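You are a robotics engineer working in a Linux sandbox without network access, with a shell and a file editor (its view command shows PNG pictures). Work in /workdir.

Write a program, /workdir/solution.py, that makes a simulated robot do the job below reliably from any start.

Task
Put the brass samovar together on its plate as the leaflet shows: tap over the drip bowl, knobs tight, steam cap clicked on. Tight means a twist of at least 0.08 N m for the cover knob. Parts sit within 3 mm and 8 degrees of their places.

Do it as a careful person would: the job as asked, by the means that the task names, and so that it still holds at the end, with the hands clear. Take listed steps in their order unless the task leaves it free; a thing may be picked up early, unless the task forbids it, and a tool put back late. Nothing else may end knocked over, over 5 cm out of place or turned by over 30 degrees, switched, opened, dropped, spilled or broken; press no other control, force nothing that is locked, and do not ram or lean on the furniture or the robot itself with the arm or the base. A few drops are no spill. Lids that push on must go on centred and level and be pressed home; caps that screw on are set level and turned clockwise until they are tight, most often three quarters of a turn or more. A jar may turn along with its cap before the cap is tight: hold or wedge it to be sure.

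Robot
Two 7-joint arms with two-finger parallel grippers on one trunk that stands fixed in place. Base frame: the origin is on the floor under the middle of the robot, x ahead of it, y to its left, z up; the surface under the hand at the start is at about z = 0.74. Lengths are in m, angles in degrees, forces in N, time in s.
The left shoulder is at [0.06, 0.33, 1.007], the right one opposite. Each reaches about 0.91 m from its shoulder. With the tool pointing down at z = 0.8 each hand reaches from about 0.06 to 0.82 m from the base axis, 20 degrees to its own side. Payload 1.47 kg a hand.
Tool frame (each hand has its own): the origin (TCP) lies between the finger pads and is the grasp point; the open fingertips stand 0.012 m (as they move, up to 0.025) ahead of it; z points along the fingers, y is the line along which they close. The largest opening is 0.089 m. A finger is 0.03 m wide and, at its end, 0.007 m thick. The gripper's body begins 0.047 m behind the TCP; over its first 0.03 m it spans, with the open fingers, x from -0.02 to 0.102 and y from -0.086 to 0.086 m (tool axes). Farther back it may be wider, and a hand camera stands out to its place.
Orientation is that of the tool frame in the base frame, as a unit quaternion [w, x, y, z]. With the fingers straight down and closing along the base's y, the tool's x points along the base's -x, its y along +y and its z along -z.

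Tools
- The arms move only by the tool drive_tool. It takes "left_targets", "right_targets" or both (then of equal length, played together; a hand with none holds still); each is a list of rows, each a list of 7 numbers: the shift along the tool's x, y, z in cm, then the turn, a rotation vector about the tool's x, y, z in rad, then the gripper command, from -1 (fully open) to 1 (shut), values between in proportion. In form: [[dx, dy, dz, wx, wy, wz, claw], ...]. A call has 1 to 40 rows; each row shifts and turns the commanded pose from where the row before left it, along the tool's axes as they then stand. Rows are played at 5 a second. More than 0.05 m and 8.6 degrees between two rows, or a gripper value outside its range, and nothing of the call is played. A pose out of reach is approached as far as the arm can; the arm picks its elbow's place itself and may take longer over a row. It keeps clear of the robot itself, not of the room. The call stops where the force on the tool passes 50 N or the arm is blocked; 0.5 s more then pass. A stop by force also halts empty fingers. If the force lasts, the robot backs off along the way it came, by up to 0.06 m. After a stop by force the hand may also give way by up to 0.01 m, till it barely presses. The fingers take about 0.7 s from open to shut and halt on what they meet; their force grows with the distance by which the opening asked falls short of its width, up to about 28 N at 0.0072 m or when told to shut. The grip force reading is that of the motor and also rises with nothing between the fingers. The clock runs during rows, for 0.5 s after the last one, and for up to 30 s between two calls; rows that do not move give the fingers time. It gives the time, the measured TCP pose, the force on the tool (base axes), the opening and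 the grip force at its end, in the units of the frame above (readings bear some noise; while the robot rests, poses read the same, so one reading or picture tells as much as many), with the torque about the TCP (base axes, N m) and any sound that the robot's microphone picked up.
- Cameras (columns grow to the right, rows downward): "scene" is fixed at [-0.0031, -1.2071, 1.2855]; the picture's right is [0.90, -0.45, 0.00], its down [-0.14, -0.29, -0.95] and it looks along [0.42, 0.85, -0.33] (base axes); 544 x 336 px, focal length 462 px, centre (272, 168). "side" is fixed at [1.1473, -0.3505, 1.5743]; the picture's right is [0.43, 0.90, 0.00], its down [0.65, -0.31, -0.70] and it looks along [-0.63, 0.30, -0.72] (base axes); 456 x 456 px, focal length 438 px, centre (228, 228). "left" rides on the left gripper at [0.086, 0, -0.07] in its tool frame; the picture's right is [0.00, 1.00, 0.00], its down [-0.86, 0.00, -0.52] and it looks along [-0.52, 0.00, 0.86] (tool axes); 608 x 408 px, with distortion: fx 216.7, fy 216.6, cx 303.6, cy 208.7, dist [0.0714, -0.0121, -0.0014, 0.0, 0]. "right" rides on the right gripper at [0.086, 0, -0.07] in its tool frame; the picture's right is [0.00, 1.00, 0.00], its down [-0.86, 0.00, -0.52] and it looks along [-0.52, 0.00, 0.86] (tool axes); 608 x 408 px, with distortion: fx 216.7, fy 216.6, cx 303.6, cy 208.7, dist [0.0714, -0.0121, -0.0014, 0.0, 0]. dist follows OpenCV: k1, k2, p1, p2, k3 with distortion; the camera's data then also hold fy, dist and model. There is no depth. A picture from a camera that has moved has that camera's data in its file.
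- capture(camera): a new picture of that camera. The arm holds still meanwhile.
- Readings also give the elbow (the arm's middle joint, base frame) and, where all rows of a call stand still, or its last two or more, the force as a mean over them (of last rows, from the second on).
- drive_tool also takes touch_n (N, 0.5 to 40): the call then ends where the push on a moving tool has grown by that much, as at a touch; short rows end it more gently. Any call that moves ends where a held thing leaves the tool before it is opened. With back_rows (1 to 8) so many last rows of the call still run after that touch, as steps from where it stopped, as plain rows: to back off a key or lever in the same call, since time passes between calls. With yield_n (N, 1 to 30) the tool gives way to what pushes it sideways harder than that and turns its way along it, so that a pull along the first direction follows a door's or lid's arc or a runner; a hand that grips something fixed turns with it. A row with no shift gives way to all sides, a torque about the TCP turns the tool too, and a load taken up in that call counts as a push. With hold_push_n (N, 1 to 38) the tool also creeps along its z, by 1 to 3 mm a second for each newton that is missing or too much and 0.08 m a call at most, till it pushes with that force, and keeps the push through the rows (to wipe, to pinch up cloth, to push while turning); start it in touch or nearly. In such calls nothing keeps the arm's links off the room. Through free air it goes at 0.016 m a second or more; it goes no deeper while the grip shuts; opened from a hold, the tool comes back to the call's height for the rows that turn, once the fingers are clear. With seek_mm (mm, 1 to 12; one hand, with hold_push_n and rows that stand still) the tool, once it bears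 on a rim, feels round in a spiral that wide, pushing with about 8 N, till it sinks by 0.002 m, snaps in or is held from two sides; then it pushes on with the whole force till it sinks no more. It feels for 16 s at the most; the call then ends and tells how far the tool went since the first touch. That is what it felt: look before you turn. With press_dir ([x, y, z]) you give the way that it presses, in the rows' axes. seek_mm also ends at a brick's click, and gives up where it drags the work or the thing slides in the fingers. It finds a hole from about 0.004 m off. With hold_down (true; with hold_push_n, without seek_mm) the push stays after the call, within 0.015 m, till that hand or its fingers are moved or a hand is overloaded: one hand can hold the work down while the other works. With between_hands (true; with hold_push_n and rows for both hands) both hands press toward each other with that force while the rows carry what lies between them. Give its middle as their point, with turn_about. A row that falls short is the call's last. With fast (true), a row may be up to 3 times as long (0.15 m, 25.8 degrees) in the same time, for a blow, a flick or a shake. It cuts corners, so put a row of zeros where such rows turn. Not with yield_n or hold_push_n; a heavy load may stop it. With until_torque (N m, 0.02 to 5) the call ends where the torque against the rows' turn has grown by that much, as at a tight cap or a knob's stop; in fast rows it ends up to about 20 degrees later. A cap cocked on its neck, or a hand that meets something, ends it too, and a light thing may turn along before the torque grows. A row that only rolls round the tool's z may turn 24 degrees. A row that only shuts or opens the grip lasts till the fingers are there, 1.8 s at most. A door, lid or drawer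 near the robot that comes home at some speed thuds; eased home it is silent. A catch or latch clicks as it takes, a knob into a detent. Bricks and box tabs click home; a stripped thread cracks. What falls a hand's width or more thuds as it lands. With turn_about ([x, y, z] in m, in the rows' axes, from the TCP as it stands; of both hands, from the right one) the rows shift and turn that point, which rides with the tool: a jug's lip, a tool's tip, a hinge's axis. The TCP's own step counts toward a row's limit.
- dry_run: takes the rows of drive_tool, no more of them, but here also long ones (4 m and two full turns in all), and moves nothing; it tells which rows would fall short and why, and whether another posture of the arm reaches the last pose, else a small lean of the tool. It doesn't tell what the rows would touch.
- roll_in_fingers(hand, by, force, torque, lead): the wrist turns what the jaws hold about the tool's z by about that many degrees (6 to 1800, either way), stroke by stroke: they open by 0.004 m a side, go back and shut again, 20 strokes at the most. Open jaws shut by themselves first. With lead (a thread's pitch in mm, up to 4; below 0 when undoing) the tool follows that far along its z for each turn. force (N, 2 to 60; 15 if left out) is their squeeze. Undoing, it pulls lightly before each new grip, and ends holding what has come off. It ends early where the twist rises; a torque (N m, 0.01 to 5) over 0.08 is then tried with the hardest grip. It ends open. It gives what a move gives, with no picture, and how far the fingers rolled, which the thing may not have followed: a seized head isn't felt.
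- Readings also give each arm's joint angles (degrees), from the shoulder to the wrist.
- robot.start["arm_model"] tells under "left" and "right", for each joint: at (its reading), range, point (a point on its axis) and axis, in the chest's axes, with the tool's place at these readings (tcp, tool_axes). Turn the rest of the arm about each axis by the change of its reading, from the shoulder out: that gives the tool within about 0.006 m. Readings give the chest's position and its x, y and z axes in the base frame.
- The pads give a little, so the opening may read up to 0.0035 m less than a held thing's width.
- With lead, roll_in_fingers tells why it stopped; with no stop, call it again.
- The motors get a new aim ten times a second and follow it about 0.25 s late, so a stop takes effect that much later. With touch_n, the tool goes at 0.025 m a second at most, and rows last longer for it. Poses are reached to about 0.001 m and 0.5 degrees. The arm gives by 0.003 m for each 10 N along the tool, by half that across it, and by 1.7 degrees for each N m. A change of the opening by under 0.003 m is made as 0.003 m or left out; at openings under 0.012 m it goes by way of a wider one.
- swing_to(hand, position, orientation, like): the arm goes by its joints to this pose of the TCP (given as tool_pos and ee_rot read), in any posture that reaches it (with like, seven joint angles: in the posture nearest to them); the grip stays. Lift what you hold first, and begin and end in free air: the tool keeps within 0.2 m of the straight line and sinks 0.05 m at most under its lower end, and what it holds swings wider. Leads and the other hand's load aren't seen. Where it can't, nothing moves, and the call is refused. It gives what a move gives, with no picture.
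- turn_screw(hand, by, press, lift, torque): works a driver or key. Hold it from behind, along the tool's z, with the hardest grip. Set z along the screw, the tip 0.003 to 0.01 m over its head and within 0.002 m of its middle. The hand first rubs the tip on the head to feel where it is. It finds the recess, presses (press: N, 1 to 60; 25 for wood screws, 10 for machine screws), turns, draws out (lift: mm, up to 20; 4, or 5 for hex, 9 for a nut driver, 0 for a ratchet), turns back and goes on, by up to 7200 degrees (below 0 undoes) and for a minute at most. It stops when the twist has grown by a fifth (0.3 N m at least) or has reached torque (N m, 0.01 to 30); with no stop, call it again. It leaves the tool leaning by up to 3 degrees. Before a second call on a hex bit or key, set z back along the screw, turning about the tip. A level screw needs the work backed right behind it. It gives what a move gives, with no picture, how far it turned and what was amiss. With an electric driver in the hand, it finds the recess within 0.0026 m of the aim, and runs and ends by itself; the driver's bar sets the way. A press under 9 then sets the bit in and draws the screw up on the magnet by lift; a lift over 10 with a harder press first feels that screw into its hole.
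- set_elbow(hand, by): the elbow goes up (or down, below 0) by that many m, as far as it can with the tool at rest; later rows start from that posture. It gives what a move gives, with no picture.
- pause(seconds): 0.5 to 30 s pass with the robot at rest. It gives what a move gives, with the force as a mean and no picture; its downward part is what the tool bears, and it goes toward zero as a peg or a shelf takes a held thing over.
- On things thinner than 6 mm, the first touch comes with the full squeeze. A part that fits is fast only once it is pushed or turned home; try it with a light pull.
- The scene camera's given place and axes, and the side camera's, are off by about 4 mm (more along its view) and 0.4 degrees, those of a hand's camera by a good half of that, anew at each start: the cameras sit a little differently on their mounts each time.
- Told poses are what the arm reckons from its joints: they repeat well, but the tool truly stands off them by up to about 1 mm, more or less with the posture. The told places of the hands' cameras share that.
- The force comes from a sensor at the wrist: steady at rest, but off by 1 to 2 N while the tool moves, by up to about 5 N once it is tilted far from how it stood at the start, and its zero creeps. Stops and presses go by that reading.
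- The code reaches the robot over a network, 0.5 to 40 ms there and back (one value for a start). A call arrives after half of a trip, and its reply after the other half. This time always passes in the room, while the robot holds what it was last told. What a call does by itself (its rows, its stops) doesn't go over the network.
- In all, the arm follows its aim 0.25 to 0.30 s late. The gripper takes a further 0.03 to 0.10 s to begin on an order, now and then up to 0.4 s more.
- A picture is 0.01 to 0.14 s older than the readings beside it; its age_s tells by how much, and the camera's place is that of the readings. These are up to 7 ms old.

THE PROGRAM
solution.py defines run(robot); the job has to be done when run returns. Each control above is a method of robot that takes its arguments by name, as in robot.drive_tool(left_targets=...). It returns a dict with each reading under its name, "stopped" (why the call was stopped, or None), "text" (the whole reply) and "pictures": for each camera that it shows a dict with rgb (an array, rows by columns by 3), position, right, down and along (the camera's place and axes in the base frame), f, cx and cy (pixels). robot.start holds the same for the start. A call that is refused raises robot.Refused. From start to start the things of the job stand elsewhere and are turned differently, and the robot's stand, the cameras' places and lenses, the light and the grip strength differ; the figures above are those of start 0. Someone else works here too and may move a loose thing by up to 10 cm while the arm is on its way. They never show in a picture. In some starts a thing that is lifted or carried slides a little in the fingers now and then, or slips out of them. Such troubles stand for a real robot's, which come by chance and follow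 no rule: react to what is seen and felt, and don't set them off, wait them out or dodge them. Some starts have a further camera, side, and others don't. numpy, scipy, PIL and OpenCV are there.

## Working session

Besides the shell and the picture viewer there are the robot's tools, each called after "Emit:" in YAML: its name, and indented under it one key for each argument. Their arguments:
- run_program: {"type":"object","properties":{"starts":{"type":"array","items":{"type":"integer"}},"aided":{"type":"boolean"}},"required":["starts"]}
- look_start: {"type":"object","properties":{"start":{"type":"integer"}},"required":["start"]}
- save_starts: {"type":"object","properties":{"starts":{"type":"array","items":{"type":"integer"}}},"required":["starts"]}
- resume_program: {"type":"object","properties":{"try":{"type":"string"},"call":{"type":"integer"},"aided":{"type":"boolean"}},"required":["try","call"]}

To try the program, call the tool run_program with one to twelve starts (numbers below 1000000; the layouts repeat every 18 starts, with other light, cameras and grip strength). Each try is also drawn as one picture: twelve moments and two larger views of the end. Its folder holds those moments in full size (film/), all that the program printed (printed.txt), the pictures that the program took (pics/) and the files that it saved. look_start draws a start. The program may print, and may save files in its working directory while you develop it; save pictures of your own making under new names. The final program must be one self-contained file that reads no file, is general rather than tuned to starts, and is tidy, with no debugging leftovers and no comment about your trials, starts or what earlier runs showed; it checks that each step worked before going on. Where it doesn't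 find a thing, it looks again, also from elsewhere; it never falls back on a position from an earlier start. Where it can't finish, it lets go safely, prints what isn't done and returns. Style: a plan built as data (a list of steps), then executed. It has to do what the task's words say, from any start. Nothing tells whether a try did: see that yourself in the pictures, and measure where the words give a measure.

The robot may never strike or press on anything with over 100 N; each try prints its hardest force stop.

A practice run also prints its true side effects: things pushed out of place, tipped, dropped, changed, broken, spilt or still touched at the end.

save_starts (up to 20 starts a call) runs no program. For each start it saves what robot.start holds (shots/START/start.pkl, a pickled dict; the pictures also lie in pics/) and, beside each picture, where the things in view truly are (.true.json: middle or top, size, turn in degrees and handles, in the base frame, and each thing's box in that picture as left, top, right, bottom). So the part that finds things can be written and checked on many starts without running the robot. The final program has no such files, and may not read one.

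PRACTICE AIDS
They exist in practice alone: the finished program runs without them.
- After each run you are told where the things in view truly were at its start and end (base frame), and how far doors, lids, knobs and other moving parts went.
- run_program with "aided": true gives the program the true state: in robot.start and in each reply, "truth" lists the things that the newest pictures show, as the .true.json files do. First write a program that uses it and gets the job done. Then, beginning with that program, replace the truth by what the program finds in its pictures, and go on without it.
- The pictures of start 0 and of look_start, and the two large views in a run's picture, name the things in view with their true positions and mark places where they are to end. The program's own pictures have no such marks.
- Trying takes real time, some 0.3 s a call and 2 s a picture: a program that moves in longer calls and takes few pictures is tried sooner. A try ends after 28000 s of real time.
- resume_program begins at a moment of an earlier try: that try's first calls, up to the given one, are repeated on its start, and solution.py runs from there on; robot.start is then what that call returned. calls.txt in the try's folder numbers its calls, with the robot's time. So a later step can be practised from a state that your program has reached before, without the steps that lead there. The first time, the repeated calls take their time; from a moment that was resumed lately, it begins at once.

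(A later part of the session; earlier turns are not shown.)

```bash
cd /workdir; cat src/c_hand.py src/d_views.py src/e_room.py
```

```text
# ---------------------------------------------------------------- the hand and the arm

OPEN = 0.0889


def fingertip(gap):
    """How far the fingertips stand ahead of the TCP at this opening."""
    return np.sqrt(0.055 ** 2 - (0.035465 - (OPEN - gap) / 2) ** 2) - 0.030


def balls(rows):
    """Rows of x, y, z and radius, from millimetres."""
    return np.array(rows, float) * MM


# One finger: y counts from its pad, z from its tip.
FINGER = balls([(x, y, z, 1.5) for y, z in ((1.5, -1.5), (5.8, -1.5), (5.8, -6.5)) for x in np.linspace(-13.5, 13.5, 7)]
               + [(x, y, z, 1.5) for y, zs in ((1.5, range(-7, -44, -6)), (11.5, range(-12, -44, -7)))
                  for z in zs for x in np.linspace(-13.5, 13.5, 5)])
HAND_BODY = balls([(x, y, -59, 13) for x in (-15, 15) for y in range(-40, 41, 16)]
                  + [(0, y, z, r) for y in (-22, 22) for z, r in ((-78, 33), (-100, 36), (-125, 36))]
                  + [(0, 0, -150, 45), (0, 0, -175, 54), (-43, 0, -91, 25), (-43, 0, -109, 25), (96, 0, -84, 27),
                     (72, 0, -100, 14), (55, 0, -110, 14)])
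HAND_BULK = balls([(0, -45, -10, 30), (0, 45, -10, 30), (0, 0, -80, 55), (96, 0, -84, 27), (-43, 0, -100, 25)])


@cache
def hand_balls(gap):
    """Balls that stand for the hand at this opening (tool frame); the fingers' come first."""
    neck = np.array([0, gap / 2 + 0.012, fingertip(gap) - 0.053, 0.012])
    corner = np.array([0, 0.042 + 0.405 * gap, -0.04 - 0.35 * gap, 0.012])
    links = np.r_[np.linspace(neck, corner, 4), [(corner + (0, 0.045, -0.088, 0.012)) / 2]]
    finger = FINGER + (0, gap / 2, fingertip(gap), 0)
    return np.r_[finger, finger * (1, -1, 1, 1), links, links * (1, -1, 1, 1), HAND_BODY]


class Chain:
    """The kinematics of one arm in the base frame; joint angles in degrees, in batches."""

    EASY = np.array([0, 10, 0, 80, 0, 55, 0.0])
    SCOPE = np.array([110, 90, 55, 110, 150, 110, 400.0])
    MARGIN = 8

    def __init__(self, model, chest):
        self.zero = np.array(model['at'])
        self.low, self.high = np.array(model['range']).T
        self.high[3] = min(self.high[3], 157)
        self.points = apply(chest, model['point'])
        self.axes = unit(np.array(model['axis']) @ chest[:3, :3].T)
        self.tool = chest @ pose(Rotation.from_matrix(np.transpose(model['tool_axes'])).as_matrix(), model['tcp'])
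        self.skew = np.cross(np.eye(3), self.axes[:, None])
        spread = np.array([110, 70, 45, 68, 165, 100, 0])
        self.seeds = self.EASY + np.random.default_rng(0).uniform(-1, 1, (12000, 7)) * spread
        self.seed_tools = np.concatenate([self.forward(part)[0] for part in np.split(self.seeds, 12)])
        self.seed_tree = cKDTree(self.features(self.seed_tools))

    @staticmethod
    def features(tools):
        return np.c_[tools[:, :3, 3] - 0.2 * tools[:, :3, 2], 0.2 * tools[:, :3, 2]]

    def forward(self, joints):
        """Tool poses, and the points and axes of all joints."""
        angles = np.radians(joints - self.zero)[..., None, None]
        links = np.zeros((len(joints), 7, 4, 4))
        links[..., :3, :3] = np.eye(3) + np.sin(angles) * self.skew + (1 - np.cos(angles)) * (self.skew @ self.skew)
        links[..., :3, 3] = self.points - np.einsum('njab,jb->nja', links[..., :3, :3], self.points)
        links[..., 3, 3] = 1
        for j in range(1, 7):
            links[:, j] = links[:, j - 1] @ links[:, j]
        points = np.einsum('njab,jb->nja', links[..., :3, :3], self.points) + links[..., :3, 3]
        return links[:, 6] @ self.tool, points, np.einsum('njab,jb->nja', links[..., :3, :3], self.axes)

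    def step(self, joints, targets, damping=1e-4, wish=0):
        """The joint motion toward the targets that is nearest to wish; how far off they are; the arm's agility."""
        tools, points, axes = self.forward(joints)
        relative = targets[:, :3, :3] @ tools[:, :3, :3].transpose(0, 2, 1)
        axis = relative[:, (2, 0, 1), (1, 2, 0)] - relative[:, (1, 2, 0), (2, 0, 1)]
        angle = np.radians(angle_between(targets, tools))[:, None]
        error = np.c_[targets[:, :3, 3] - tools[:, :3, 3], 0.2 * unit(axis) * angle]
        slopes = np.concatenate([np.cross(axes, tools[:, None, :3, 3] - points), 0.2 * axes], 2)
        normal = np.linalg.inv(slopes.transpose(0, 2, 1) @ slopes + damping * np.eye(6))
        wish = np.radians(wish + 0 * joints)
        motion = wish + (slopes @ normal @ (error - np.einsum('nj,njk->nk', wish, slopes))[..., None])[..., 0]
        return np.degrees(motion), np.linalg.norm(error, axis=1), np.trace(normal, axis1=1, axis2=2) ** -0.5

    def crowding(self, joints):
        """How far each joint has gone into the last 30 degrees of its range, with the sign of that end."""
        return np.maximum(joints - self.high + 30, 0) + np.minimum(joints - self.low - 30, 0)

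    def strain(self, joints):
        stretch = np.maximum(65 - joints[..., 3], 0) / 20
        return np.sum(((joints - self.EASY) / self.SCOPE) ** 2 + (self.crowding(joints) / 25) ** 2, -1) + stretch ** 2

    def follow(self, joints, targets, rounds=4, least_agility=0.025):
        """Move to nearby targets as the robot itself does; tells too where that goes well."""
        for _ in range(rounds):
            motion, miss, agility = self.step(joints, targets)
            joints = joints + motion * np.minimum(1, 15 / np.maximum(abs(motion).max(1, keepdims=True), 1e-9))
        inside = np.all((joints > self.low + self.MARGIN) & (joints < self.high - self.MARGIN), 1)
        return joints, inside & (miss < 0.001) & (agility > least_agility)

    def solve(self, targets, tries=3):
        """Easy postures for the targets: the joints, and the number of the target that each reaches."""
        nearest = self.seed_tree.query(self.features(targets), tries)[1].ravel()
        which = np.repeat(np.arange(len(targets)), tries)
        targets, joints = targets[which], self.seeds[nearest]
        roll = inverse(self.seed_tools[nearest]) @ targets
        sense = np.sign(self.axes[6] @ self.tool[:3, 2])
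        joints[:, 6] += sense * np.degrees(np.arctan2(roll[:, 1, 0] - roll[:, 0, 1], roll[:, 0, 0] + roll[:, 1, 1]))
        for _ in range(10):
            joints = wrap(joints)
            wish = -1200 * (joints - self.EASY) / self.SCOPE ** 2 - 0.5 * self.crowding(joints)
            motion = self.step(joints, targets, 1e-3, wish)[0]
            joints = joints + motion * np.minimum(1, 30 / np.maximum(abs(motion).max(1, keepdims=True), 1e-9))
        joints, good = self.follow(wrap(joints), targets, 3)
        return joints[good], which[good]

    LIMB_RADII = np.array([85] * 5 + [85, 75, 65, 60, 58, 58, 60, 55]) * MM

    def limbs(self, joints):
        """Tool poses and the middles of balls along the upper arm (five), forearm and wrist."""
        tools, points, axes = self.forward(joints)
        shoulder, elbow, wrist = points[:, 1], points[:, 3], points[:, 5]
        bend = wrist + axes[:, 4] * np.sum((elbow - wrist) * axes[:, 4], 1, keepdims=True) * 0.8
        corner = tools[:, :3, 3] - 0.245 * tools[:, :3, 2]
        middles = np.r_[np.linspace(shoulder, elbow, 5), [(elbow + bend) / 2], np.linspace(bend, wrist, 5),
                        [corner, corner + 0.04 * tools[:, :3, 2]]]
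        return tools, middles.transpose(1, 0, 2)
# ---------------------------------------------------------------- pictures

def sample(image, pixels):
    """Bilinear values of an image at pixel positions (..., 2)."""
    flat = (pixels.reshape(-1, 2) - 0.5).astype(np.float32)
    flat = np.concatenate([flat, np.zeros((1024 - len(flat) % 1024, 2), np.float32)]).reshape(-1, 1024, 2)
    values = cv2.remap(image, flat, None, cv2.INTER_LINEAR, borderMode=cv2.BORDER_REPLICATE)
    return values.reshape(-1, *image.shape[2:])[:pixels.size // 2].reshape(*pixels.shape[:-1], *image.shape[2:])


def fill_hull(mask, pixels, margin):
    hull = cv2.convexHull(pixels.astype(np.int32))
    cv2.fillConvexPoly(mask, hull, 0)
    cv2.polylines(mask, [hull], True, 0, margin)


def in_sight(eye, points, things, balls):
    """Which points neither these things nor these balls (rows of x, y, z, radius) hide from eye."""
    rays, ranges = unit(points - eye), np.linalg.norm(points - eye, axis=1)
    middles = balls[:, :3] - eye
    along = np.clip(rays @ middles.T, 0, ranges[:, None])
    seen = np.all(np.sum(middles ** 2, 1) - 2 * along * (rays @ middles.T) + along ** 2 > balls[:, 3] ** 2, 1)
    for thing in things:
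        along = np.clip(rays @ (thing.middle - eye), 0, ranges)
        near = seen & (np.linalg.norm(eye + rays * along[:, None] - thing.middle, axis=1) < thing.kind.shape.radius)
        if near.any():
            back = inverse(thing.at)
            seen[near] = ~thing.kind.shape.hides(apply(back, points[near]), apply(back, eye))
    return seen


def ramp(value, start, end):
    return np.clip((value - start) / (end - start), 0, 1)


@dataclass
class Camera:
    """What is learnt about a hand's camera: where it sits in the tool frame, and how it shows the board's wood."""
    mount: np.ndarray
    wood: tuple = (210, 180, 150)


class View:
    """A picture with its camera's pose and lens. free masks what the camera's own hand leaves to be seen;
    fingers and balls stand for the other arm."""

    def __init__(self, picture, camera, tool):
        self.rgb = np.ascontiguousarray(picture['rgb'][..., :3])
        self.focal = np.array([picture['f'], picture.get('fy', picture['f'])])
        self.centre = np.array([picture['cx'], picture['cy']])
        self.lens = picture.get('dist', np.zeros(5))
        self.camera, self.tool, self.eye = camera, tool, tool @ camera.mount
        self.free = np.zeros(self.rgb.shape[:2], np.uint8)
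        self.free[3:-3, 3:-3] = 1
        self.fingers, self.balls = [], np.zeros((0, 4))
        self.grains, self.tints = {}, {}

    def tint(self, colour):
        """How much each pixel looks like this colour, from 0 to 100. Steel is whatever stands out in grey."""
        if colour not in self.tints:
            smooth = cv2.GaussianBlur(self.rgb, (0, 0), 0.8)
            tones = np.log((smooth + np.float32(12)) / (np.float32(self.camera.wood) + 12))
            warm, yellow, light = tones[..., 0] - tones[..., 1], tones[..., 1] - tones[..., 2], tones.mean(2)
            around = cv2.resize(cv2.medianBlur(smooth[::4, ::4], 21), self.free.shape[::-1])
            odd = np.log((smooth + np.float32(12)) / (around + np.float32(12)))
            share = {
                'brass': lambda: np.maximum(ramp(yellow, 0.3, 0.7), ramp(odd.mean(2), 0.05, 0.15) * ramp(yellow, -0.1, 0)),
                'copper': lambda: ramp(warm - 0.12 * yellow, 0.25, 0.4),
                'black': lambda: ramp(odd.mean(2), -0.25, -0.7) * ramp(yellow, 0.9, 0.5),
                'blue': lambda: ramp(yellow, -0.22, -0.38),
                'white': lambda: ramp(yellow, -0.03, -0.1) * ramp(warm - 0.2 * light, -0.19, -0.14) * ramp(light, -0.6, -0.3),
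                'steel': lambda: ramp(abs(odd).max(2), 0.1, 0.25) * ramp(yellow, 0.2, 0.05) * ramp(light, -1, -0.6)}[colour]()
            self.tints[colour] = np.uint8(100 * share)
        return self.tints[colour]

    def project(self, points):
        p = (points - self.eye[:3, 3]) @ self.eye[:3, :3]
        depth = np.maximum(p[..., 2], 1e-4)
        x, y = p[..., 0] / depth, p[..., 1] / depth
        k1, k2, p1, p2, k3 = self.lens
        r2 = np.minimum(x * x + y * y, 3.5)
        gain = 1 + r2 * (k1 + r2 * (k2 + r2 * k3))
        u = x * gain + 2 * p1 * x * y + p2 * (r2 + 2 * x * x)
        v = y * gain + 2 * p2 * x * y + p1 * (r2 + 2 * y * y)
        return np.clip(np.stack([u, v], -1) * self.focal + self.centre, -3000, 3000)

    def shows(self, pixels):
        rows, columns = self.free.shape
        return self.free[np.clip(pixels[..., 1], 0, rows - 1).astype(int),
                         np.clip(pixels[..., 0], 0, columns - 1).astype(int)] > 0

    def sees(self, points, things=()):
        """Which points lie in the picture and are not hidden by the arms or by these things."""
        seen = self.shows(self.project(points))
        seen[seen] = in_sight(self.eye[:3, 3], points[seen], (*self.fingers, *things), self.balls)
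        return seen

    def grain(self, blur):
        """The strength and doubled angle of the edges at each pixel, as two numbers of up to 100."""
        if blur not in self.grains:
            smooth = cv2.GaussianBlur(self.rgb.astype(np.float32), (0, 0), 0.7 + 0.3 * blur)
            level = cv2.GaussianBlur(smooth.mean(2), (0, 0), 2) + 30
            across, down = (cv2.Sobel(smooth, -1, k, 1 - k) / (8 * level[..., None]) for k in (1, 0))
            tensor = np.dstack([(across ** 2 - down ** 2).sum(2), (2 * across * down).sum(2)])
            tensor /= np.linalg.norm(tensor, axis=2, keepdims=True) + (0.06 / (1 + 0.3 * blur)) ** 2
            if blur:
                tensor = cv2.GaussianBlur(tensor, (0, 0), 0.7 * blur)
            self.grains[blur] = np.round(100 * tensor).astype(np.int8).reshape(-1, 2).T.copy()
        return self.grains[blur]

    @cached_property
    def bustle(self):
        """How thickly edges lie about each pixel, from 0 to 100."""
        strength = np.hypot(*self.grain(0).astype(np.float32)).reshape(self.free.shape)
        return np.uint8(100 * ramp(cv2.GaussianBlur(strength, (0, 0), 2), 10, 40))

    def agreement(self, pixels, normals, blur):
        """How well the picture's edges at these pixels run across these normals, from -1 to 1."""
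        columns = self.free.shape[1]
        index = pixels[..., 1].astype(np.int32) * columns + pixels[..., 0].astype(np.int32)
        upright, slanted = (plane.take(index, mode='clip') for plane in self.grain(blur))
        a, b = normals.T.astype(np.float32)
        return upright * ((a * a - b * b) / 100) + slanted * (a * b / 50)

    def normals(self, points, ways):
        pixels = self.project(points)
        return pixels, unit(self.project(points + ways * 1e-4) - pixels)[..., ::-1] * [1, -1]

    def pixel_size(self, point):
        return np.linalg.norm(point - self.eye[:3, 3]) / self.focal[0]

    def edge_frames(self, points, ways):
        """Pixels, normals in the picture, and how far each edge moves along its normal per metre."""
        pixels = self.project(points)
        slopes = (self.project(points[:, None] + np.eye(3) * 1e-4) - pixels[:, None]) / 1e-4
        normals = unit(np.einsum('nk,nkj->nj', ways, slopes))[:, ::-1] * [1, -1]
        return pixels, normals, np.einsum('nkj,nj->nk', slopes, normals)

    def edge_peaks(self, pixels, normals, reach):
        """Along each normal, the four strongest steps in colour: their offsets and strengths (0 to 1)."""
        offsets = np.arange(-reach - 1.5, reach + 1.6, 0.5)
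        across = normals[:, ::-1] * [1, -1]
        grid = pixels[:, None] + normals[:, None] * offsets[:, None]
        profile = sum(sample(self.rgb, grid + across[:, None] * k).astype(np.float32) for k in (-1, 0, 1)) / 3
        step = np.linalg.norm(profile[:, 3:] - profile[:, :-3], axis=2)
        level = (profile[:, 3:] + profile[:, :-3]).mean(2) / 2 + 40
        left, mid, right = step[:, :-2], step[:, 1:-1], step[:, 2:]
        contrast = np.where((mid > left) & (mid >= right), mid / level[:, 1:-1], 0)
        place = offsets[1:-4] + 0.75 + 0.25 * (left - right) / np.minimum(left - 2 * mid + right, -1e-3)
        best = np.argsort(-contrast, 1)[:, :4]
        contrast = np.take_along_axis(contrast, best, 1) ** 2
        return np.where(contrast > 0, np.take_along_axis(place, best, 1), 0), contrast / (contrast + 0.15 ** 2)


def mask_hand(view, gap):
    """Mask the fingers, links and palm of the hand that carries the camera."""
    links = hand_balls(gap)[2 * len(FINGER):][:5]
    for side in (view.tool, view.tool @ turn(Z, 180)):
        for solid in PAD.solids:
            fill_hull(view.free, view.project(apply(side @ shift(0, gap / 2, fingertip(gap)), solid.corners)), 4)
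        fill_hull(view.free, view.project(apply(side, (links[:, None, :3] + 0.017 * COMPASS[::8]).reshape(-1, 3))), 4)
    view.free[372:] = 0


def belief(place=0.02, angle=20.0, axes=np.eye(3), lever=(0, 0, 0)):
    """The spread of a pose (m and degrees, along these axes) as a covariance; lever leads from the pivot to its middle."""
    spread, carry = np.zeros((6, 6)), np.eye(6)
    spread[:3, :3] = axes * np.square(place) @ axes.T
    spread[3:, 3:] = axes * np.square(np.radians(angle)) @ axes.T
    carry[:3, 3:] = np.cross(np.eye(3), lever).T
    return carry @ spread @ carry.T


def solve_edges(slopes, offsets, strengths, prior, drift, blur):
    """Robust least squares: the change that moves model edges onto the steps found near them, and each edge's support."""
    change = np.zeros(slopes.shape[1])
    for width in (blur, blur, blur * 0.7, blur * 0.5, blur * 0.5):
        miss = offsets - (slopes @ change)[:, None]
        weights = strengths * np.exp(-0.5 * (miss / width) ** 2)
        weights /= np.maximum(weights.sum(1, keepdims=True), 1)
        normal = (slopes.T * weights.sum(1)) @ slopes
        change += np.linalg.solve(normal + prior, slopes.T @ (weights * miss).sum(1) - prior @ (drift + change))
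    miss = offsets - (slopes @ change)[:, None]
    return change, (strengths * np.exp(-0.5 * (miss / 0.8) ** 2)).max(1)


MOUNT = pose(np.array([[0, -0.85595, -0.51706], [1, 0, 0], [0, -0.51706, 0.85595]]), (0.0855, 0, -0.07))

# The outline of an open finger as its hand's camera sees it: from, to (mm; y counts from the pad), samples.
FINGER_OUTLINE = [((12, 0, 11.56), (-11, 0, 11.56), 12), ((-14.54, 0, 7), (-14.54, 0, -25), 24),
                  ((15, 2, 11.2), (15, 5, 11.2), 6), ((15, 7.31, 9), (15, 7.31, -3), 12),
                  ((15, 8.3, -8), (15, 8.3, -24), 16)]


def calibrate_mount(pictures):
    """Where a hand's camera truly sits in the tool frame, from the open fingers in its pictures."""
    lines = [(np.linspace(a, b, n) * MM + Y * OPEN / 2) * [1, side, 1] for a, b, n in FINGER_OUTLINE for side in (-1, 1)]
    points = np.concatenate(lines)
    ways = np.concatenate([np.tile(unit(line[-1] - line[0]), (len(line), 1)) for line in lines])
    views = [View(picture, Camera(MOUNT), np.eye(4)) for picture in pictures]
    prior = np.linalg.inv(belief((0.0012, 0.0012, 0.003), 0.15, MOUNT[:3, :3])) * 0.3 * len(views)

    def settle(offset):
        drift = np.r_[MOUNT[:3, :3] @ offset * MM, 0, 0, 0]
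        for reach, blur in ((7, 4), (5, 3), (4, 2), (3, 1.5), (3, 1), (3, 1)):
            rows = []
            for view in views:
                view.eye = shift(drift[:3]) @ spin(drift[3:], MOUNT[:3, 3]) @ MOUNT
                pixels, normals, slopes = view.edge_frames(points, ways)
                offsets, strengths = view.edge_peaks(pixels, normals, reach)
                rows.append((-np.c_[slopes, np.cross(points - view.eye[:3, 3], slopes)], offsets, strengths ** 3))
            change, support = solve_edges(*map(np.concatenate, zip(*rows)), prior, drift, blur)
            drift += change
        return support.mean(), shift(drift[:3]) @ spin(drift[3:], MOUNT[:3, 3]) @ MOUNT

    return max(map(settle, product((-2, 0, 2), (-1.5, 1.5), (-4.5, 0, 4.5))), key=lambda found: found[0])[1]
# ---------------------------------------------------------------- keeping clear

FAR = 0.04


class Setback(Exception):
    """A move or a check did not come out as meant."""


class Refusal(Setback):
    """The robot declined a move."""


class Snag(Setback):
    """The fingers met something that was not foreseen."""


class Room:
    """The table, the counter on its left, the robot's mast and the things on the table.
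    missing: the things that were looked for in vain; snags: balls at places where the fingers could not go on."""

    def __init__(self):
        self.table = 0.74
        self.counter = 0.52
        self.things = []
        self.missing = set()
        self.snags = []

    @property
    def ceiling(self):
        """How high the things whose places are not known may stand, apart from those that were looked for in vain."""
        heights = [min(2 * t.kind.shape.radius + 0.012, 0.16) for t in self.things if t.at is None and t not in self.missing]
        return self.table + max(heights, default=0)

    def known(self, but=None):
        """The things whose places are known, apart from one and from stand-ins of it."""
        return [t for t in self.things if t.at is not None and (but is None or t.name != but.name)]

    def drop(self, thing):
        """How far a thing is from what would bear it; below 0 where it overlaps that."""
        skin = apply(thing.at, thing.kind.skin)[None]
        return self.clearance(skin, np.zeros(skin.shape[1]), [thing])[0]

    def floors(self, place, reach):
        """The heights at which something near this place may rest."""
        around = np.array([(x, y, 0) for x in (-1, 1) for y in (-1, 1)]) * (reach + 0.01) + (*place[:2], self.table + 0.008)
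        on_board = self.clearance(around[:, None], np.zeros(1)) < 0
        return sorted({self.table + 0.012 * on for on in on_board})

    def clearance(self, middles, radii, skip=(), floor=None):
        """For each set of balls (sets, balls, 3), its least distance from anything known, up to FAR."""
        x, y, z = np.moveaxis(middles, -1, 0)
        fixed = np.minimum.reduce([z - (floor or self.table), np.hypot(x, y) - 0.05, np.maximum(self.counter - y, abs(z - 1.04) - 0.22)])
        skipped = {thing.name for thing in skip if thing}
        least = np.minimum((fixed - radii).min(1), FAR)
        low, high = (np.stack([pick(axis, 1) for axis in (x, y, z)], 1) for pick in (np.min, np.max))
        for thing in self.things:
            if thing.at is None or thing.name in skipped:
                continue
            shape = thing.kind.shape
            half = (shape.high - shape.low) / 2
            reach = abs(thing.at[:3, :3]) @ half + FAR + radii.max()
            rows = np.flatnonzero(np.all((high > thing.middle - reach) & (low < thing.middle + reach), 1))
            if len(rows):
                local = apply(inverse(thing.at), middles[rows])
                i, j = np.nonzero(np.maximum.reduce(list((abs(local - shape.middle) - half).T)).T < FAR + radii)
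                np.minimum.at(least, rows[i], shape.distance(local[i, j]) - radii[j])
        return least

    def hand_room(self, tools, gap, skip=()):
        """The hand's clearance at these poses; its fingers may come nearer to things than the rest of it."""
        hand, fingers = hand_balls(round(gap, 3)), 2 * len(FINGER)
        least = np.zeros(len(tools))
        for first in range(0, len(tools), 300):
            middles = apply_each(tools[first:first + 300], hand[:, :3])
            least[first:first + 300] = np.minimum.reduce([
                self.clearance(middles[:, :fingers], hand[:fingers, 3], skip),
                self.clearance(middles[:, fingers:], hand[fingers:, 3], skip) / 3,
                ball_clearance(middles[:, :fingers], hand[:fingers, 3], np.reshape(self.snags, (-1, 4)))])
        return least


def ball_clearance(middles, radii, others):
    """For each set of balls, its least distance from the other balls (rows of x, y, z, radius), up to FAR."""
    least = np.full(len(middles), FAR)
    centres = middles.mean(1)
    spans = np.sqrt(np.einsum('nkj->nk', (middles - centres[:, None]) ** 2).max(1)) + radii.max()
    near = cdist(centres, others[:, :3]) - others[:, 3] < spans[:, None] + FAR
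    for row in np.flatnonzero(near.any(1)):
        balls = others[near[row]]
        least[row] = min(((cdist(middles[row], balls[:, :3]) - balls[:, 3]).min(1) - radii).min(), FAR)
    return least
```

```bash
cd /workdir; cat src/f_finding.py src/i_survey.py src/j_plan.py
```

```text
# ---------------------------------------------------------------- fitting and finding things in pictures

def edge_spacing(thing, view):
    return max(2 * view.pixel_size(thing.middle), thing.kind.shape.radius / 45)


def seen_edges(thing, view, others, which=slice(None)):
    """The thing's edges that this view shows: points and directions in the base frame."""
    points, ways = thing.kind.shape.edges(apply(inverse(thing.at), view.eye[:3, 3]), edge_spacing(thing, view), which)
    points, ways = apply(thing.at, points), ways @ thing.at[:3, :3].T
    keep = np.linalg.norm(np.cross(ways, unit(points - view.eye[:3, 3])), axis=1) > 0.3
    keep[keep] = view.sees(points[keep], [t for t in others if t.name != thing.name])
    return points[keep], ways[keep]


def fit(beliefs, views, others=(), reaches=(6, 4, 3, 2), expected=None):
    """Move the things (the keys of beliefs) so that their edges meet those in the views.
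    expected: the pose about which the first one's belief is spread, if not its present one."""
    things = list(beliefs)
    others = [*things, *[t for t in others if t not in beliefs]]
    first_view, first_depth = 6 * len(things), 6 * len(things) + 3 * len(views)
    depths = [np.linalg.norm(t.middle - v.eye[:3, 3]) * 0.0002 / t.kind.shape.radius for t in things for v in views]
    prior = 3 * np.linalg.inv(block_diag(*beliefs.values(), np.eye(3 * len(views)) * 0.0006 ** 2, np.diag(depths) ** 2))
    drift = np.zeros(len(prior))
    if expected is not None:
        first = things[0]
        drift[:6] = *first.middle - apply(expected, first.kind.shape.middle), *rotation_vector(first.at @ inverse(expected))
    for reach in reaches:
        rows = []
        for (i, thing), (j, view) in product(enumerate(things), enumerate(views)):
            points, ways = seen_edges(thing, view, others)
            if len(points) < 4:
                continue
            ray, depth = unit(thing.middle - view.eye[:3, 3]), first_depth + i * len(views) + j
            own = slice(first_view + 3 * j, first_view + 3 * j + 3)
            pixels, normals, slopes = view.edge_frames(points + drift[own] + ray * drift[depth], ways)
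            block = np.zeros((len(points), len(prior)))
            block[:, 6 * i:6 * i + 6] = np.c_[slopes, np.cross(points - thing.middle, slopes)]
            block[:, own], block[:, depth] = slopes, slopes @ ray
            rows.append((block, *view.edge_peaks(pixels, normals, reach)))
        if not rows:
            return
        change = solve_edges(*map(np.concatenate, zip(*rows)), prior, drift, reach / 2)[0]
        drift += change
        for i, thing in enumerate(things):
            thing.at = shift(change[6 * i:6 * i + 3]) @ spin(change[6 * i + 3:6 * i + 6], thing.middle) @ thing.at


def evidence(thing, views, others=(), which=slice(None)):
    """How much of the thing's edges the views bear out, and how much of them they should show (in metres)."""
    back, borne, due = inverse(thing.at), 0, 0
    for view in views:
        points, ways = seen_edges(thing, view, others, which)
        weights = thing.kind.shape.boldness(apply(back, points), ways @ thing.at[:3, :3], apply(back, view.eye[:3, 3]))
        weights *= edge_spacing(thing, view)
        borne, due = borne + view.agreement(*view.normals(points, ways), 0) @ weights, due + weights.sum()
    return borne, due


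def likeness(thing, views, others=()):
    """How well the views bear the thing out where it is taken to be: about 0.6 if it is there, 0.1 if not."""
    borne, due = evidence(thing, views, others)
    return borne / max(due, thing.kind.shape.radius * np.clip(4 * len(views), 4, 12))


def borne_out(thing, views, others):
    """The share of the thing's edges that the views bear out, with the benefit of the doubt where they show little."""
    borne, due = evidence(thing, views, others)
    return (borne + 0.3 * thing.kind.shape.radius) / (due + 0.6 * thing.kind.shape.radius)


def spin_about_axis(thing, views, others, scope=180, riders=()):
    """Turn a thing with a round body, with those that ride on it, to where all else of them shows best.
    Within a small scope, a turn is made only as far as the views clearly call for it."""
    group = [(part, part.at, slice(thing.kind.body * (part is thing), None)) for part in (thing, *riders)]
    axis, place, step = thing.at[:3, 2], thing.at[:3, 3], 4 if scope == 180 else 1

    def gain(angle):
        for part, at, _ in group:
            part.at = turn(axis, angle, place) @ at
        borne, due = np.sum([evidence(part, views, others, which) for part, _, which in group], 0)
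        return borne - 0.15 * due - (0.1 * due + 0.005) * abs(angle) / scope * (step == 1)

    best = max(range(-scope, scope + 1, step), key=gain)
    gain(max(best + step * np.linspace(-0.5, 0.5, 5), key=gain))


def track(thing, spread, views, others):
    """Find a thing again that may have moved by about this much; its likeness."""
    rng, expected = np.random.default_rng(2), thing.at
    draws = rng.normal(0, 1, (1500, 6)) * rng.uniform(0.2, 1.8, (1500, 1))
    moves = draws @ np.linalg.cholesky(spread).T
    poses = np.tile(np.eye(4), (len(moves), 1, 1))
    poses[:, :3, :3] = Rotation.from_rotvec(moves[:, 3:]).as_matrix()
    poses[:, :3, 3] = moves[:, :3] + thing.middle - poses[:, :3, :3] @ thing.middle
    scores = np.zeros(len(moves))
    for view in views:
        points, ways = seen_edges(thing, view, others)
        some = slice(None, None, len(points) // 120 + 1)
        pixels = view.project(apply_each(poses, points[some]))
        scores += view.agreement(pixels, view.normals(points[some], ways[some])[1], 2).sum(1)
    found = distinct(list(zip(scores, poses @ expected)), thing.kind, 3, 0.004)
    trials = [Thing(thing.name, thing.kind, at) for at in (expected, *[at for _, at in found])]
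    for trial in trials:
        fit({trial: spread}, views, others, (6, 4, 2), expected)
    thing.at = max(trials, key=lambda trial: likeness(trial, views, others) + 0.03 * (trial is trials[0])).at
    if thing.kind.body:
        spin_about_axis(thing, views, others, 12)
    return likeness(thing, views, others)


def best_views(views, point, count, others=()):
    """The nearest views that show this point."""
    showing = [v for v in views if v.sees(point + 0.008 * np.r_[np.eye(3), -np.eye(3)], others).mean() > 0.6]
    return sorted(showing, key=lambda v: v.pixel_size(point) * (2 - unit(point - v.eye[:3, 3]) @ v.eye[:3, 2]))[:count]


def scan(kind, views, spot, floors, reach, step=None, rests=None):
    """Poses of a thing near a spot, on these floors and in each of its rests, by how well its outline shows."""
    rests, step = kind.rests if rests is None else rests, step or max(0.002, kind.shape.radius / 12)
    lifts = -apply_each(rests, kind.skin - kind.shape.middle)[..., 2].min(1)
    line = np.arange(-round(reach / step), round(reach / step) + 1) * step
    offsets = np.array([(x, y, z - floors[0]) for x in line for y in line for z in floors if np.hypot(x, y) < reach + step / 2])
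    middles = np.c_[np.tile(spot[:2], (len(rests), 1)), floors[0] + lifts]
    total, count = np.zeros((len(rests), len(offsets))), np.full((len(rests), len(offsets)), 25.0)
    for view in views:
        centre = middles.mean(0)
        blur = int(np.clip(round(0.6 * step / view.pixel_size(centre)), 1, 4))
        moves = (view.project(centre + offsets) - view.project(centre)).astype(np.float32)
        numbers = np.argmax(np.einsum('nji,nj->ni', rests[:, :3, :3], view.eye[:3, 3] - middles) @ COMPASS.T, 1)
        for k, number in enumerate(numbers):
            points, ways = kind.outline(number)
            R = rests[k, :3, :3]
            pixels, normals = view.normals((points - kind.shape.middle) @ R.T + middles[k], ways @ R.T)
            shown = view.shows(pixels)
            total[k] += view.agreement(pixels[shown].astype(np.float32) + moves[:, None], normals[shown], blur).sum(1)
            count[k] += shown.sum()
    scores = total / count
    best = scores.argmax(1)
    return sorted(((scores[k, b], shift(middles[k] + offsets[b]) @ rests[k] @ shift(-kind.shape.middle))
                   for k, b in enumerate(best)), key=lambda found: -found[0])


def coverage(thing, views, others=()):
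    """How well the thing's silhouette coincides with what shows its colours nearby, from 0 to 1."""
    shape, back = thing.kind.shape, inverse(thing.at)
    grid = np.array([(a, b, 0) for a in range(-12, 13) for b in range(-12, 13) if a * a + b * b < 150]) * shape.radius / 8
    others = [t for t in others if t.kind.cue != 'wood']
    both, either, whole = 0, 0, [20]
    for view in views:
        eye = view.eye[:3, 3]
        points = apply(align(Z, thing.middle - eye), grid) + thing.middle
        points += unit(points - eye) * shape.radius
        inside, seen = shape.hides(apply(back, points), apply(back, eye)), view.sees(points, others)
        whole.append(inside.sum())
        points, inside = points[seen], inside[seen]
        colours = {solid.colour for solid in shape.solids}
        tint = np.max([sample(view.tint(colour), view.project(points)) for colour in colours], 0) / 100
        both, either = both + tint[inside].sum(), either + inside.sum() + tint[~inside].sum()
    return both / max(either, max(whole) * np.clip(0.7 * len(views), 1, 2.5))


def cue_maps(kind, views, points, others):
    """At each of these places (..., 3), how much of the kind's cue the views agree to see, apart from known things."""
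    total, weight = np.zeros(points.shape[:-1]), np.full(points.shape[:-1], 5.0)
    for view in views:
        cue, free = view.tint(kind.cue) / np.float32(100), view.free.copy()
        if kind.shape.radius < 0.055:
            cue = (0.4 + 0.6 * cue) * view.bustle / 100
        for thing in others:
            for solid in thing.kind.shape.solids[thing.kind.cue == 'wood':]:
                fill_hull(free, view.project(apply(thing.at, solid.corners)), 4)
        pixels = view.project(points)
        share = sample(free, pixels) * np.linalg.norm(points - view.eye[:3, 3], axis=-1) ** -3
        total, weight = total + share * np.sqrt(sample(cue, pixels) + 0.01), weight + share
    return (total / weight) ** 2


def spots(kind, views, low, high, others, count):
    """The likeliest places for a thing of this kind between two corners."""
    step = max(0.002, kind.shape.radius / 10)
    own = np.concatenate([solid.corners for solid in kind.shape.solids if solid.colour == kind.cue])
    heights = {round(apply(rest, own)[:, 2].mean() - apply(rest, kind.skin)[:, 2].min(), 2) for rest in kind.rests}
    axes = np.arange(low[0], high[0], step), np.arange(low[1], high[1], step), np.array([*heights]) + (low[2] + high[2]) / 2
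    points = np.stack(np.meshgrid(*axes, indexing='ij'), -1)
    seen, size = cue_maps(kind, views, points, others), np.ptp(own, axis=0)[:2].mean() / step / 3.5 * np.array([1, 1, 0])
    strength = (ndimage.gaussian_filter(seen, size) - 0.5 * ndimage.gaussian_filter(seen, 2.5 * size)).max(2)
    found, places = [], points[:, :, 0]
    while len(found) < count and strength.max() > 0.04:
        found.append(places[np.unravel_index(strength.argmax(), strength.shape)])
        strength[np.linalg.norm(places - found[-1], axis=2) < max(0.013, 0.8 * kind.shape.radius)] = 0
    return found


def squared_up(thing):
    """The thing's pose set exactly upright or on its side where it nearly is, and whether that was so."""
    axis = thing.at[:3, 2]
    if axis[2] > 0.995:
        return align(axis, Z, thing.middle) @ thing.at, True
    if abs(axis[2]) < 0.1 and not thing.kind.turns:
        return align(axis, axis * (1, 1, 0), thing.middle) @ thing.at, True
    return thing.at, False


def refine(thing, views, room):
    """Fit a loose thing to the views, at first freely and then as it rests on what is below it."""
    others = room.known(thing)
    fit({thing: belief(0.01, 15)}, views, others)
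    thing.at, square = squared_up(thing)
    drop = room.drop(thing)
    resting = abs(drop) < 0.004 + 0.1 * thing.kind.shape.radius
    ray = unit(thing.middle - views[0].eye[:3, 3]) if len(views) == 1 else -Z
    settled = Thing(thing.name, thing.kind, shift(ray / max(-ray[2], 0.4) * drop) @ thing.at)
    if resting and abs(room.drop(settled)) < 0.8 * abs(drop):
        thing.at = settled.at
    fit({thing: belief((0.003, 0.003, 0.0003 if resting else 0.003), (0.5, 0.5, 5) if square and resting else 4)},
        views, others, (3, 2, 2))


def merit(thing, views, room, close=False):
    """How sure it is that a loose thing lies just there: over 0.5 if so. In close views its edges may be enough."""
    others, drop = room.known(thing), room.drop(thing)
    edges, misfit = likeness(thing, views, others), max(drop - 0.003, -2.5 * drop - 0.006, 0)
    return max(0.7 * edges + 0.5 * coverage(thing, views, others), close * (edges - 0.05)) - min(30 * misfit, 0.3)


def distinct(found, kind, count, apart=None):
    """The best few of these pairs of score and pose that differ from each other."""
    reach = kind.shape.radius
    marks = kind.shape.middle + reach * np.array([Z, -Z, X * (kind.turns == 1)])
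    chosen = []
    for score, at in sorted(found, key=lambda pair: -pair[0]):
        if all(np.linalg.norm(apply(at - other, marks), axis=1).max() > (apart or 0.7 * reach) for _, other in chosen):
            chosen.append((score, at))
        if len(chosen) == count:
            break
    return chosen


def identify(thing, views, places, room, reach):
    """The merit of the best pose for a loose thing near one of these places, and that pose."""
    kind, others, found = thing.kind.core, room.known(thing), []
    for place in places:
        found += distinct(scan(kind, best_views(views, place, 4, others), place, room.floors(place, reach), reach), kind, 5)
    trials = [(score, Thing(thing.name, kind, at)) for score, at in distinct(found, kind, 14)]
    found = [(score + merit(trial, best_views(views, trial.middle, 3), room) / 2, trial.at) for score, trial in trials]
    trials = [Thing(thing.name, kind, at) for _, at in distinct(found, kind, 3 if kind.shape.radius > 0.033 else 5)]
    merits = []
    for trial in trials:
        refine(trial, best_views(views, trial.middle, 5, others), room)
        merits.append(merit(trial, best_views(views, trial.middle, 5), room))
    best = Thing(thing.name, thing.kind, trials[np.argmax(merits)].at)
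    if thing.kind.body:
        seeing = best_views(views, best.middle, 5, others)
        spin_about_axis(best, seeing[:3], others)
        refine(best, seeing, room)
    return max(merits), best.at


def search(thing, views, room, low, high):
    """The best pose for a loose thing between two corners, and its merit."""
    radius = thing.kind.core.shape.radius
    places = spots(thing.kind.core, views, low, high, room.known(thing), 5 if radius > 0.055 else 18)
    return identify(thing, views, places, room, max(0.012, 0.8 * radius)) if places else (0, None)


def search_fixture(thing, views, low, high, yaws, others=()):
    """Find a thing that stands upright at a known height between two corners; its likeness."""
    kind, found = thing.kind, []
    rests = np.array([turn(Z, yaw) for yaw in yaws])
    for x, y in product(*[np.arange(a + 0.025, b + 0.025, 0.05) for a, b in zip(low[:2], high[:2])]):
        found += scan(kind, views, np.array([x, y]), [low[2]], 0.036, 0.006, rests)[:1]
    trials = [Thing(thing.name, kind, at) for _, at in sorted(found, key=lambda pair: -pair[0])[:4]]
    for trial in trials:
        fit({trial: belief((0.01, 0.01, 0.0003), (0.05, 0.05, 4))}, views, others, (8, 6, 4, 3, 2))
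    thing.at = max(trials, key=lambda trial: likeness(trial, views, others)).at
    return likeness(thing, views, others)
# ---------------------------------------------------------------- knowing where things are

# The parts in the order in which they are looked for: the big ones first.
LOOSE = ('tank', 'pot', 'tube', 'cover', 'foot', 'bowl', 'crown', 'lid', 'handle', 'handle', 'lever', 'knob', 'knob', 'cap')

# The board's middle in the plate's frame.
BOARD_MIDDLE = -0.05 * X

# Where the cameras go for the survey, from the board's middle: eye x, target x, y to the arm's side, height.
SURVEY = ((-0.13, -0.09, 0.37, 0.3), (-0.13, -0.09, 0.12, 0.3), (-0.02, 0.07, 0.12, 0.3), (0.04, 0.22, 0.12, 0.34),
          (0.04, 0.22, 0.37, 0.34), (-0.02, 0.07, 0.37, 0.3))


class Bench:
    """Both arms, the room, and the means to find things in it."""

    def __init__(self, robot):
        self.link, self.room = Link(robot), Room()
        self.arms = left, right = [Arm(self.link, self.room, side) for side in ('left', 'right')]
        left.other, right.other = right, left
        self.board, self.leaflet, self.plate = (Thing(name, KINDS[name]) for name in ('board', 'leaflet', 'plate'))
        self.loose = [Thing(f'{name} {LOOSE[:k].count(name) + 1}', KINDS[name]) for k, name in enumerate(LOOSE)]
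        self.room.things = [self.board, self.leaflet, self.plate, *self.loose]

    def point(self, arm, eye, target):
        """Bring the arm's camera to eye, looking at target; whether that could be done."""
        rolls = np.array([0, 10, -10, 25, -25, 50, -50])
        joints, which = arm.chain.solve(np.array([arm.aimed(eye, target, apply(turn(Z, roll), X)) for roll in rolls]), 10)
        return arm.reach_any(joints, abs(rolls[which]) / 10) is not None

    def park(self, arm):
        """Bring an arm to its rest; the other one goes first if it is in the way and has nothing to do."""
        if not arm.retire() and not (arm.other.claw < 1 and arm.other.retire() and arm.retire()):
            raise Setback(f'no free way for the {arm.side} arm to its rest')

    def find_plate(self, views):
        plate = Thing('plate', self.plate.kind)
        if search_fixture(plate, views, (0.36, -0.22, self.room.table + 0.012), (0.8, 0.26), (-8, 0, 8), self.room.known(plate)) < 0.3:
            raise Setback('the plate was not found')
        self.plate.at = plate.at

    def set_up(self):
        """Raise the arms, calibrate their cameras, and find the plate, the board and the leaflet."""
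        views = []
        for arm in self.arms[::-1]:
            pictures = [self.link.robot.start['pictures'][arm.side]]
            if self.point(arm, (0.36, 0.3 * arm.outward, 1.2), (0.55, 0.2 * arm.outward, 0.75)):
                pictures.append(arm.picture())
            arm.camera.mount = calibrate_mount(pictures)
            views += [arm.view(picture) for picture in pictures[1:]]
        self.find_plate(views)
        self.board.at = self.plate.at @ shift(BOARD_MIDDLE)
        fit({self.board: belief((0.005, 0.005, 0.0003), (0.02, 0.02, 1))}, views, (), (8, 5, 3, 2))
        middle = self.board.at[:3, 3]
        self.room.counter = middle[1] + 0.61
        for view in views:
            wood = apply(self.board.at, np.array(list(product(np.linspace(-0.16, 0.16, 12), np.linspace(-0.4, 0.4, 30), [0]))))
            view.camera.wood = np.median(sample(view.rgb, view.project(wood[view.sees(wood)])), 0)
        search_fixture(self.leaflet, views, middle + (0.24, -0.35, -0.012), middle + (0.42, -0.16, 0), range(-15, 16, 5))
        return views

    def sweep(self, raised=0):
        """Views of the whole work place; the arms end at rest."""
        views, middle = [], self.board.at[:3, 3]
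        for arm in self.arms[::-1]:
            for eye, target, side, height in SURVEY:
                y = side * arm.outward
                if self.point(arm, middle + (eye, y - raised * arm.outward, height + raised), middle + (target, y, 0)):
                    views.append(arm.view())
            self.park(arm)
        return views

    def bounds(self):
        return self.board.at[:3, 3] + (-0.21, -0.58, -0.012), self.board.at[:3, 3] + (0.42, 0.57, 0)

    def nearer_arm(self, place):
        return min(self.arms, key=lambda arm: np.linalg.norm(arm.shoulder - place))

    def look(self, arm, points, reach, elevations, unlike=(), through=()):
        """A view of these points by this arm's camera, else by the other one's, while the other arm rests."""
        for arm in (arm, arm.other):
            self.park(arm.other)
            view = arm.look_at(points, reach, elevations, [view.eye for view in unlike], through)
            if view is not None:
                return [view]
        return []

    def look_around(self, place):
        """Views of the surface round a place from three sides."""
        points, views = np.array([*place[:2], self.room.table + 0.02]) + 0.1 * COMPASS[::7] * (1, 1, 0), []
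        for _ in range(3):
            views += self.look(self.nearer_arm(place), points, 0.28, (58, 45, 75), views)
        return views

    def appraise(self, thing, views):
        return merit(thing, views, self.room, close=True)

    def examine(self, thing, arm=None):
        """Look closely at a loose thing from two or three sides and fit it anew: whether it is there, and the views."""
        views, radius = [], thing.kind.core.shape.radius
        for needed, hopeless in ((np.inf, 0.3), (0.53, 0.37), (0.44, 0.44)):
            views += self.look(arm or self.nearer_arm(thing.middle), thing.marks(), 0.13 + 1.2 * thing.kind.shape.radius,
                               (50, 35, 65, 80), views, [thing])
            if not views:
                break
            refine(thing, views, self.room)
            sure = self.appraise(thing, views)
            if sure < 0.65 or len(views) > 1 and tilt_of(thing.at) > 5:
                rival = Thing(thing.name, thing.kind, identify(thing, views, [thing.middle], self.room, 0.012 + radius / 2)[1])
                thing.at = self.way_round(rival, thing.at) if self.appraise(rival, views) > sure else thing.at
                sure = self.appraise(thing, views)
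            if sure > needed:
                return True, views
            if sure < hopeless:
                break
        return False, views

    def way_round(self, thing, before):
        """The thing's pose; the tube, whose ends look alike, keeps as its top the end that was or is up or outermost."""
        if thing.kind.name != 'tube':
            return thing.at
        top = 3 * Z + (unit(thing.middle - self.board.middle) if before is None else before[:3, 2])
        return thing.at if thing.at[:3, 2] @ top > 0 else thing.at @ turn(X, 180, thing.kind.shape.middle)

    def hunt(self, thing, views, low, high):
        """Examine the likeliest places for a lost thing; the close views that bear it out, or None."""
        views = list(views)
        for _ in range(3):
            sure, thing.at = search(thing, views, self.room, low, high)
            if sure < 0.25:
                break
            thing.at = self.way_round(thing, thing.last)
            there, close = self.examine(thing)
            if there:
                return close
            views += close
        thing.at = None
        return None

    def find(self, thing):
        """Look for a lost thing near where it was last, then everywhere; close views of it."""
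        low, high = self.bounds()
        close = None
        if thing.last is not None:
            place, reach = apply(thing.last, thing.kind.shape.middle), np.array([0.17, 0.17, 1])
            close = self.hunt(thing, self.look_around(place), np.maximum(low, place - reach), np.minimum(high, place + reach))
        for raised in (0, 0.07):
            close = close or self.hunt(thing, self.sweep(raised), low, high)
        if not close:
            self.room.missing.add(thing)
            raise Setback(f'the {thing.name} was not found')
        self.room.missing.discard(thing)
        return close

    def survey(self):
        """Find all the parts."""
        views = self.set_up() + self.sweep()
        for thing in self.loose:
            sure, thing.at = search(thing, views, self.room, *self.bounds())
            thing.at = self.way_round(thing, None) if sure > 0.55 else None
        fit({self.plate: belief((0.004, 0.004, 0.0003), (0.05, 0.05, 1))}, best_views(views, self.plate.middle, 6), self.room.known())
        # The plate shows more sharply than the board, on which it has a fixed place.
        self.board.at[:2, 3] = apply(self.plate.at, BOARD_MIDDLE)[:2]
        for thing in self.loose:
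            if thing.at is None:
                self.hunt(thing, views, *self.bounds())
# ---------------------------------------------------------------- the plan

@dataclass(eq=False)
class Seat:
    """Where a part goes. at: its pose on the base. In millimetres: depth, how far it sinks in; lift, from how high
    it comes; short, how far above the seat it is let go; proud, how far above it stays until pressed or turned.
    push: the force (N) with which it may be helped in; guide: what it has to go over, if not the base."""
    part: str
    base: str
    at: np.ndarray
    depth: float
    lift: float
    short: float = 0
    proud: float = 0
    push: float = 0
    guide: str = None


# The cover goes on a little anticlockwise (degrees), since tightening the knobs takes it along.
LEAD = 1.5

SEATS = {
    'foot': Seat('foot', 'plate', placed(0, 0, 3.6), 4.5, 20, push=9),
    'drip bowl': Seat('bowl', 'plate', placed(-110, 0, 3.6), 4.5, 20, push=7),
    'tank': Seat('tank', 'foot', placed(0, 0, 38), 12, 28, push=8),
    'tap lever': Seat('lever', 'tank', placed(-89, 0, 40.5), 18, 32, short=5),
    'left handle': Seat('handle', 'tank', placed(0, 65.5, 88.4) @ turn(Z, 90), 17.6, 32),
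    'right handle': Seat('handle', 'tank', placed(0, -65.5, 88.4) @ turn(Z, -90), 17.6, 32),
    'fire tube': Seat('tube', 'tank', placed(0, 0, 22), 11.5, 118, push=7),
    'cover': Seat('cover', 'tank', placed(0, 0, 120) @ turn(Z, LEAD), 5, 54, push=7, guide='fire tube'),
    'steam cap': Seat('cap', 'cover', placed(-43.3, 0, 10.6), 6.7, 20, proud=1.6, push=6),
    'left knob': Seat('knob', 'cover', placed(0, 46.5, 9.4), 11, 24, proud=4.9, push=6),
    'right knob': Seat('knob', 'cover', placed(0, -46.5, 9.4), 11, 24, proud=4.9, push=6),
    'crown': Seat('crown', 'fire tube', placed(0, 0, 128), 12, 26, push=6),
    'teapot': Seat('pot', 'crown', placed(0, 0, 26), 10, 24, push=6),
    'teapot top': Seat('lid', 'teapot', placed(0, 0, 61), 7, 20, push=4)}

# Each step is a method of the Fitter and its arguments.
PLAN = [('survey',), ('clear',),
        ('put', 'foot'), ('put', 'drip bowl'),
        ('put', 'tank'),
        ('put', 'tap lever'), ('put', 'left handle'), ('put', 'right handle'),
        ('put', 'fire tube'),
        ('put', 'cover'),
        ('put', 'steam cap'), ('click', 'steam cap'),
        ('put', 'left knob'), ('put', 'right knob'), ('tighten', 'left knob'), ('tighten', 'right knob'),
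        ('put', 'crown'),
        ('put', 'teapot'),
        ('put', 'teapot top'),
        ('inspect',)]

TRIES = 9
PITCH = 0.8 * MM
TURNS = 8
TIGHT = 0.08
```

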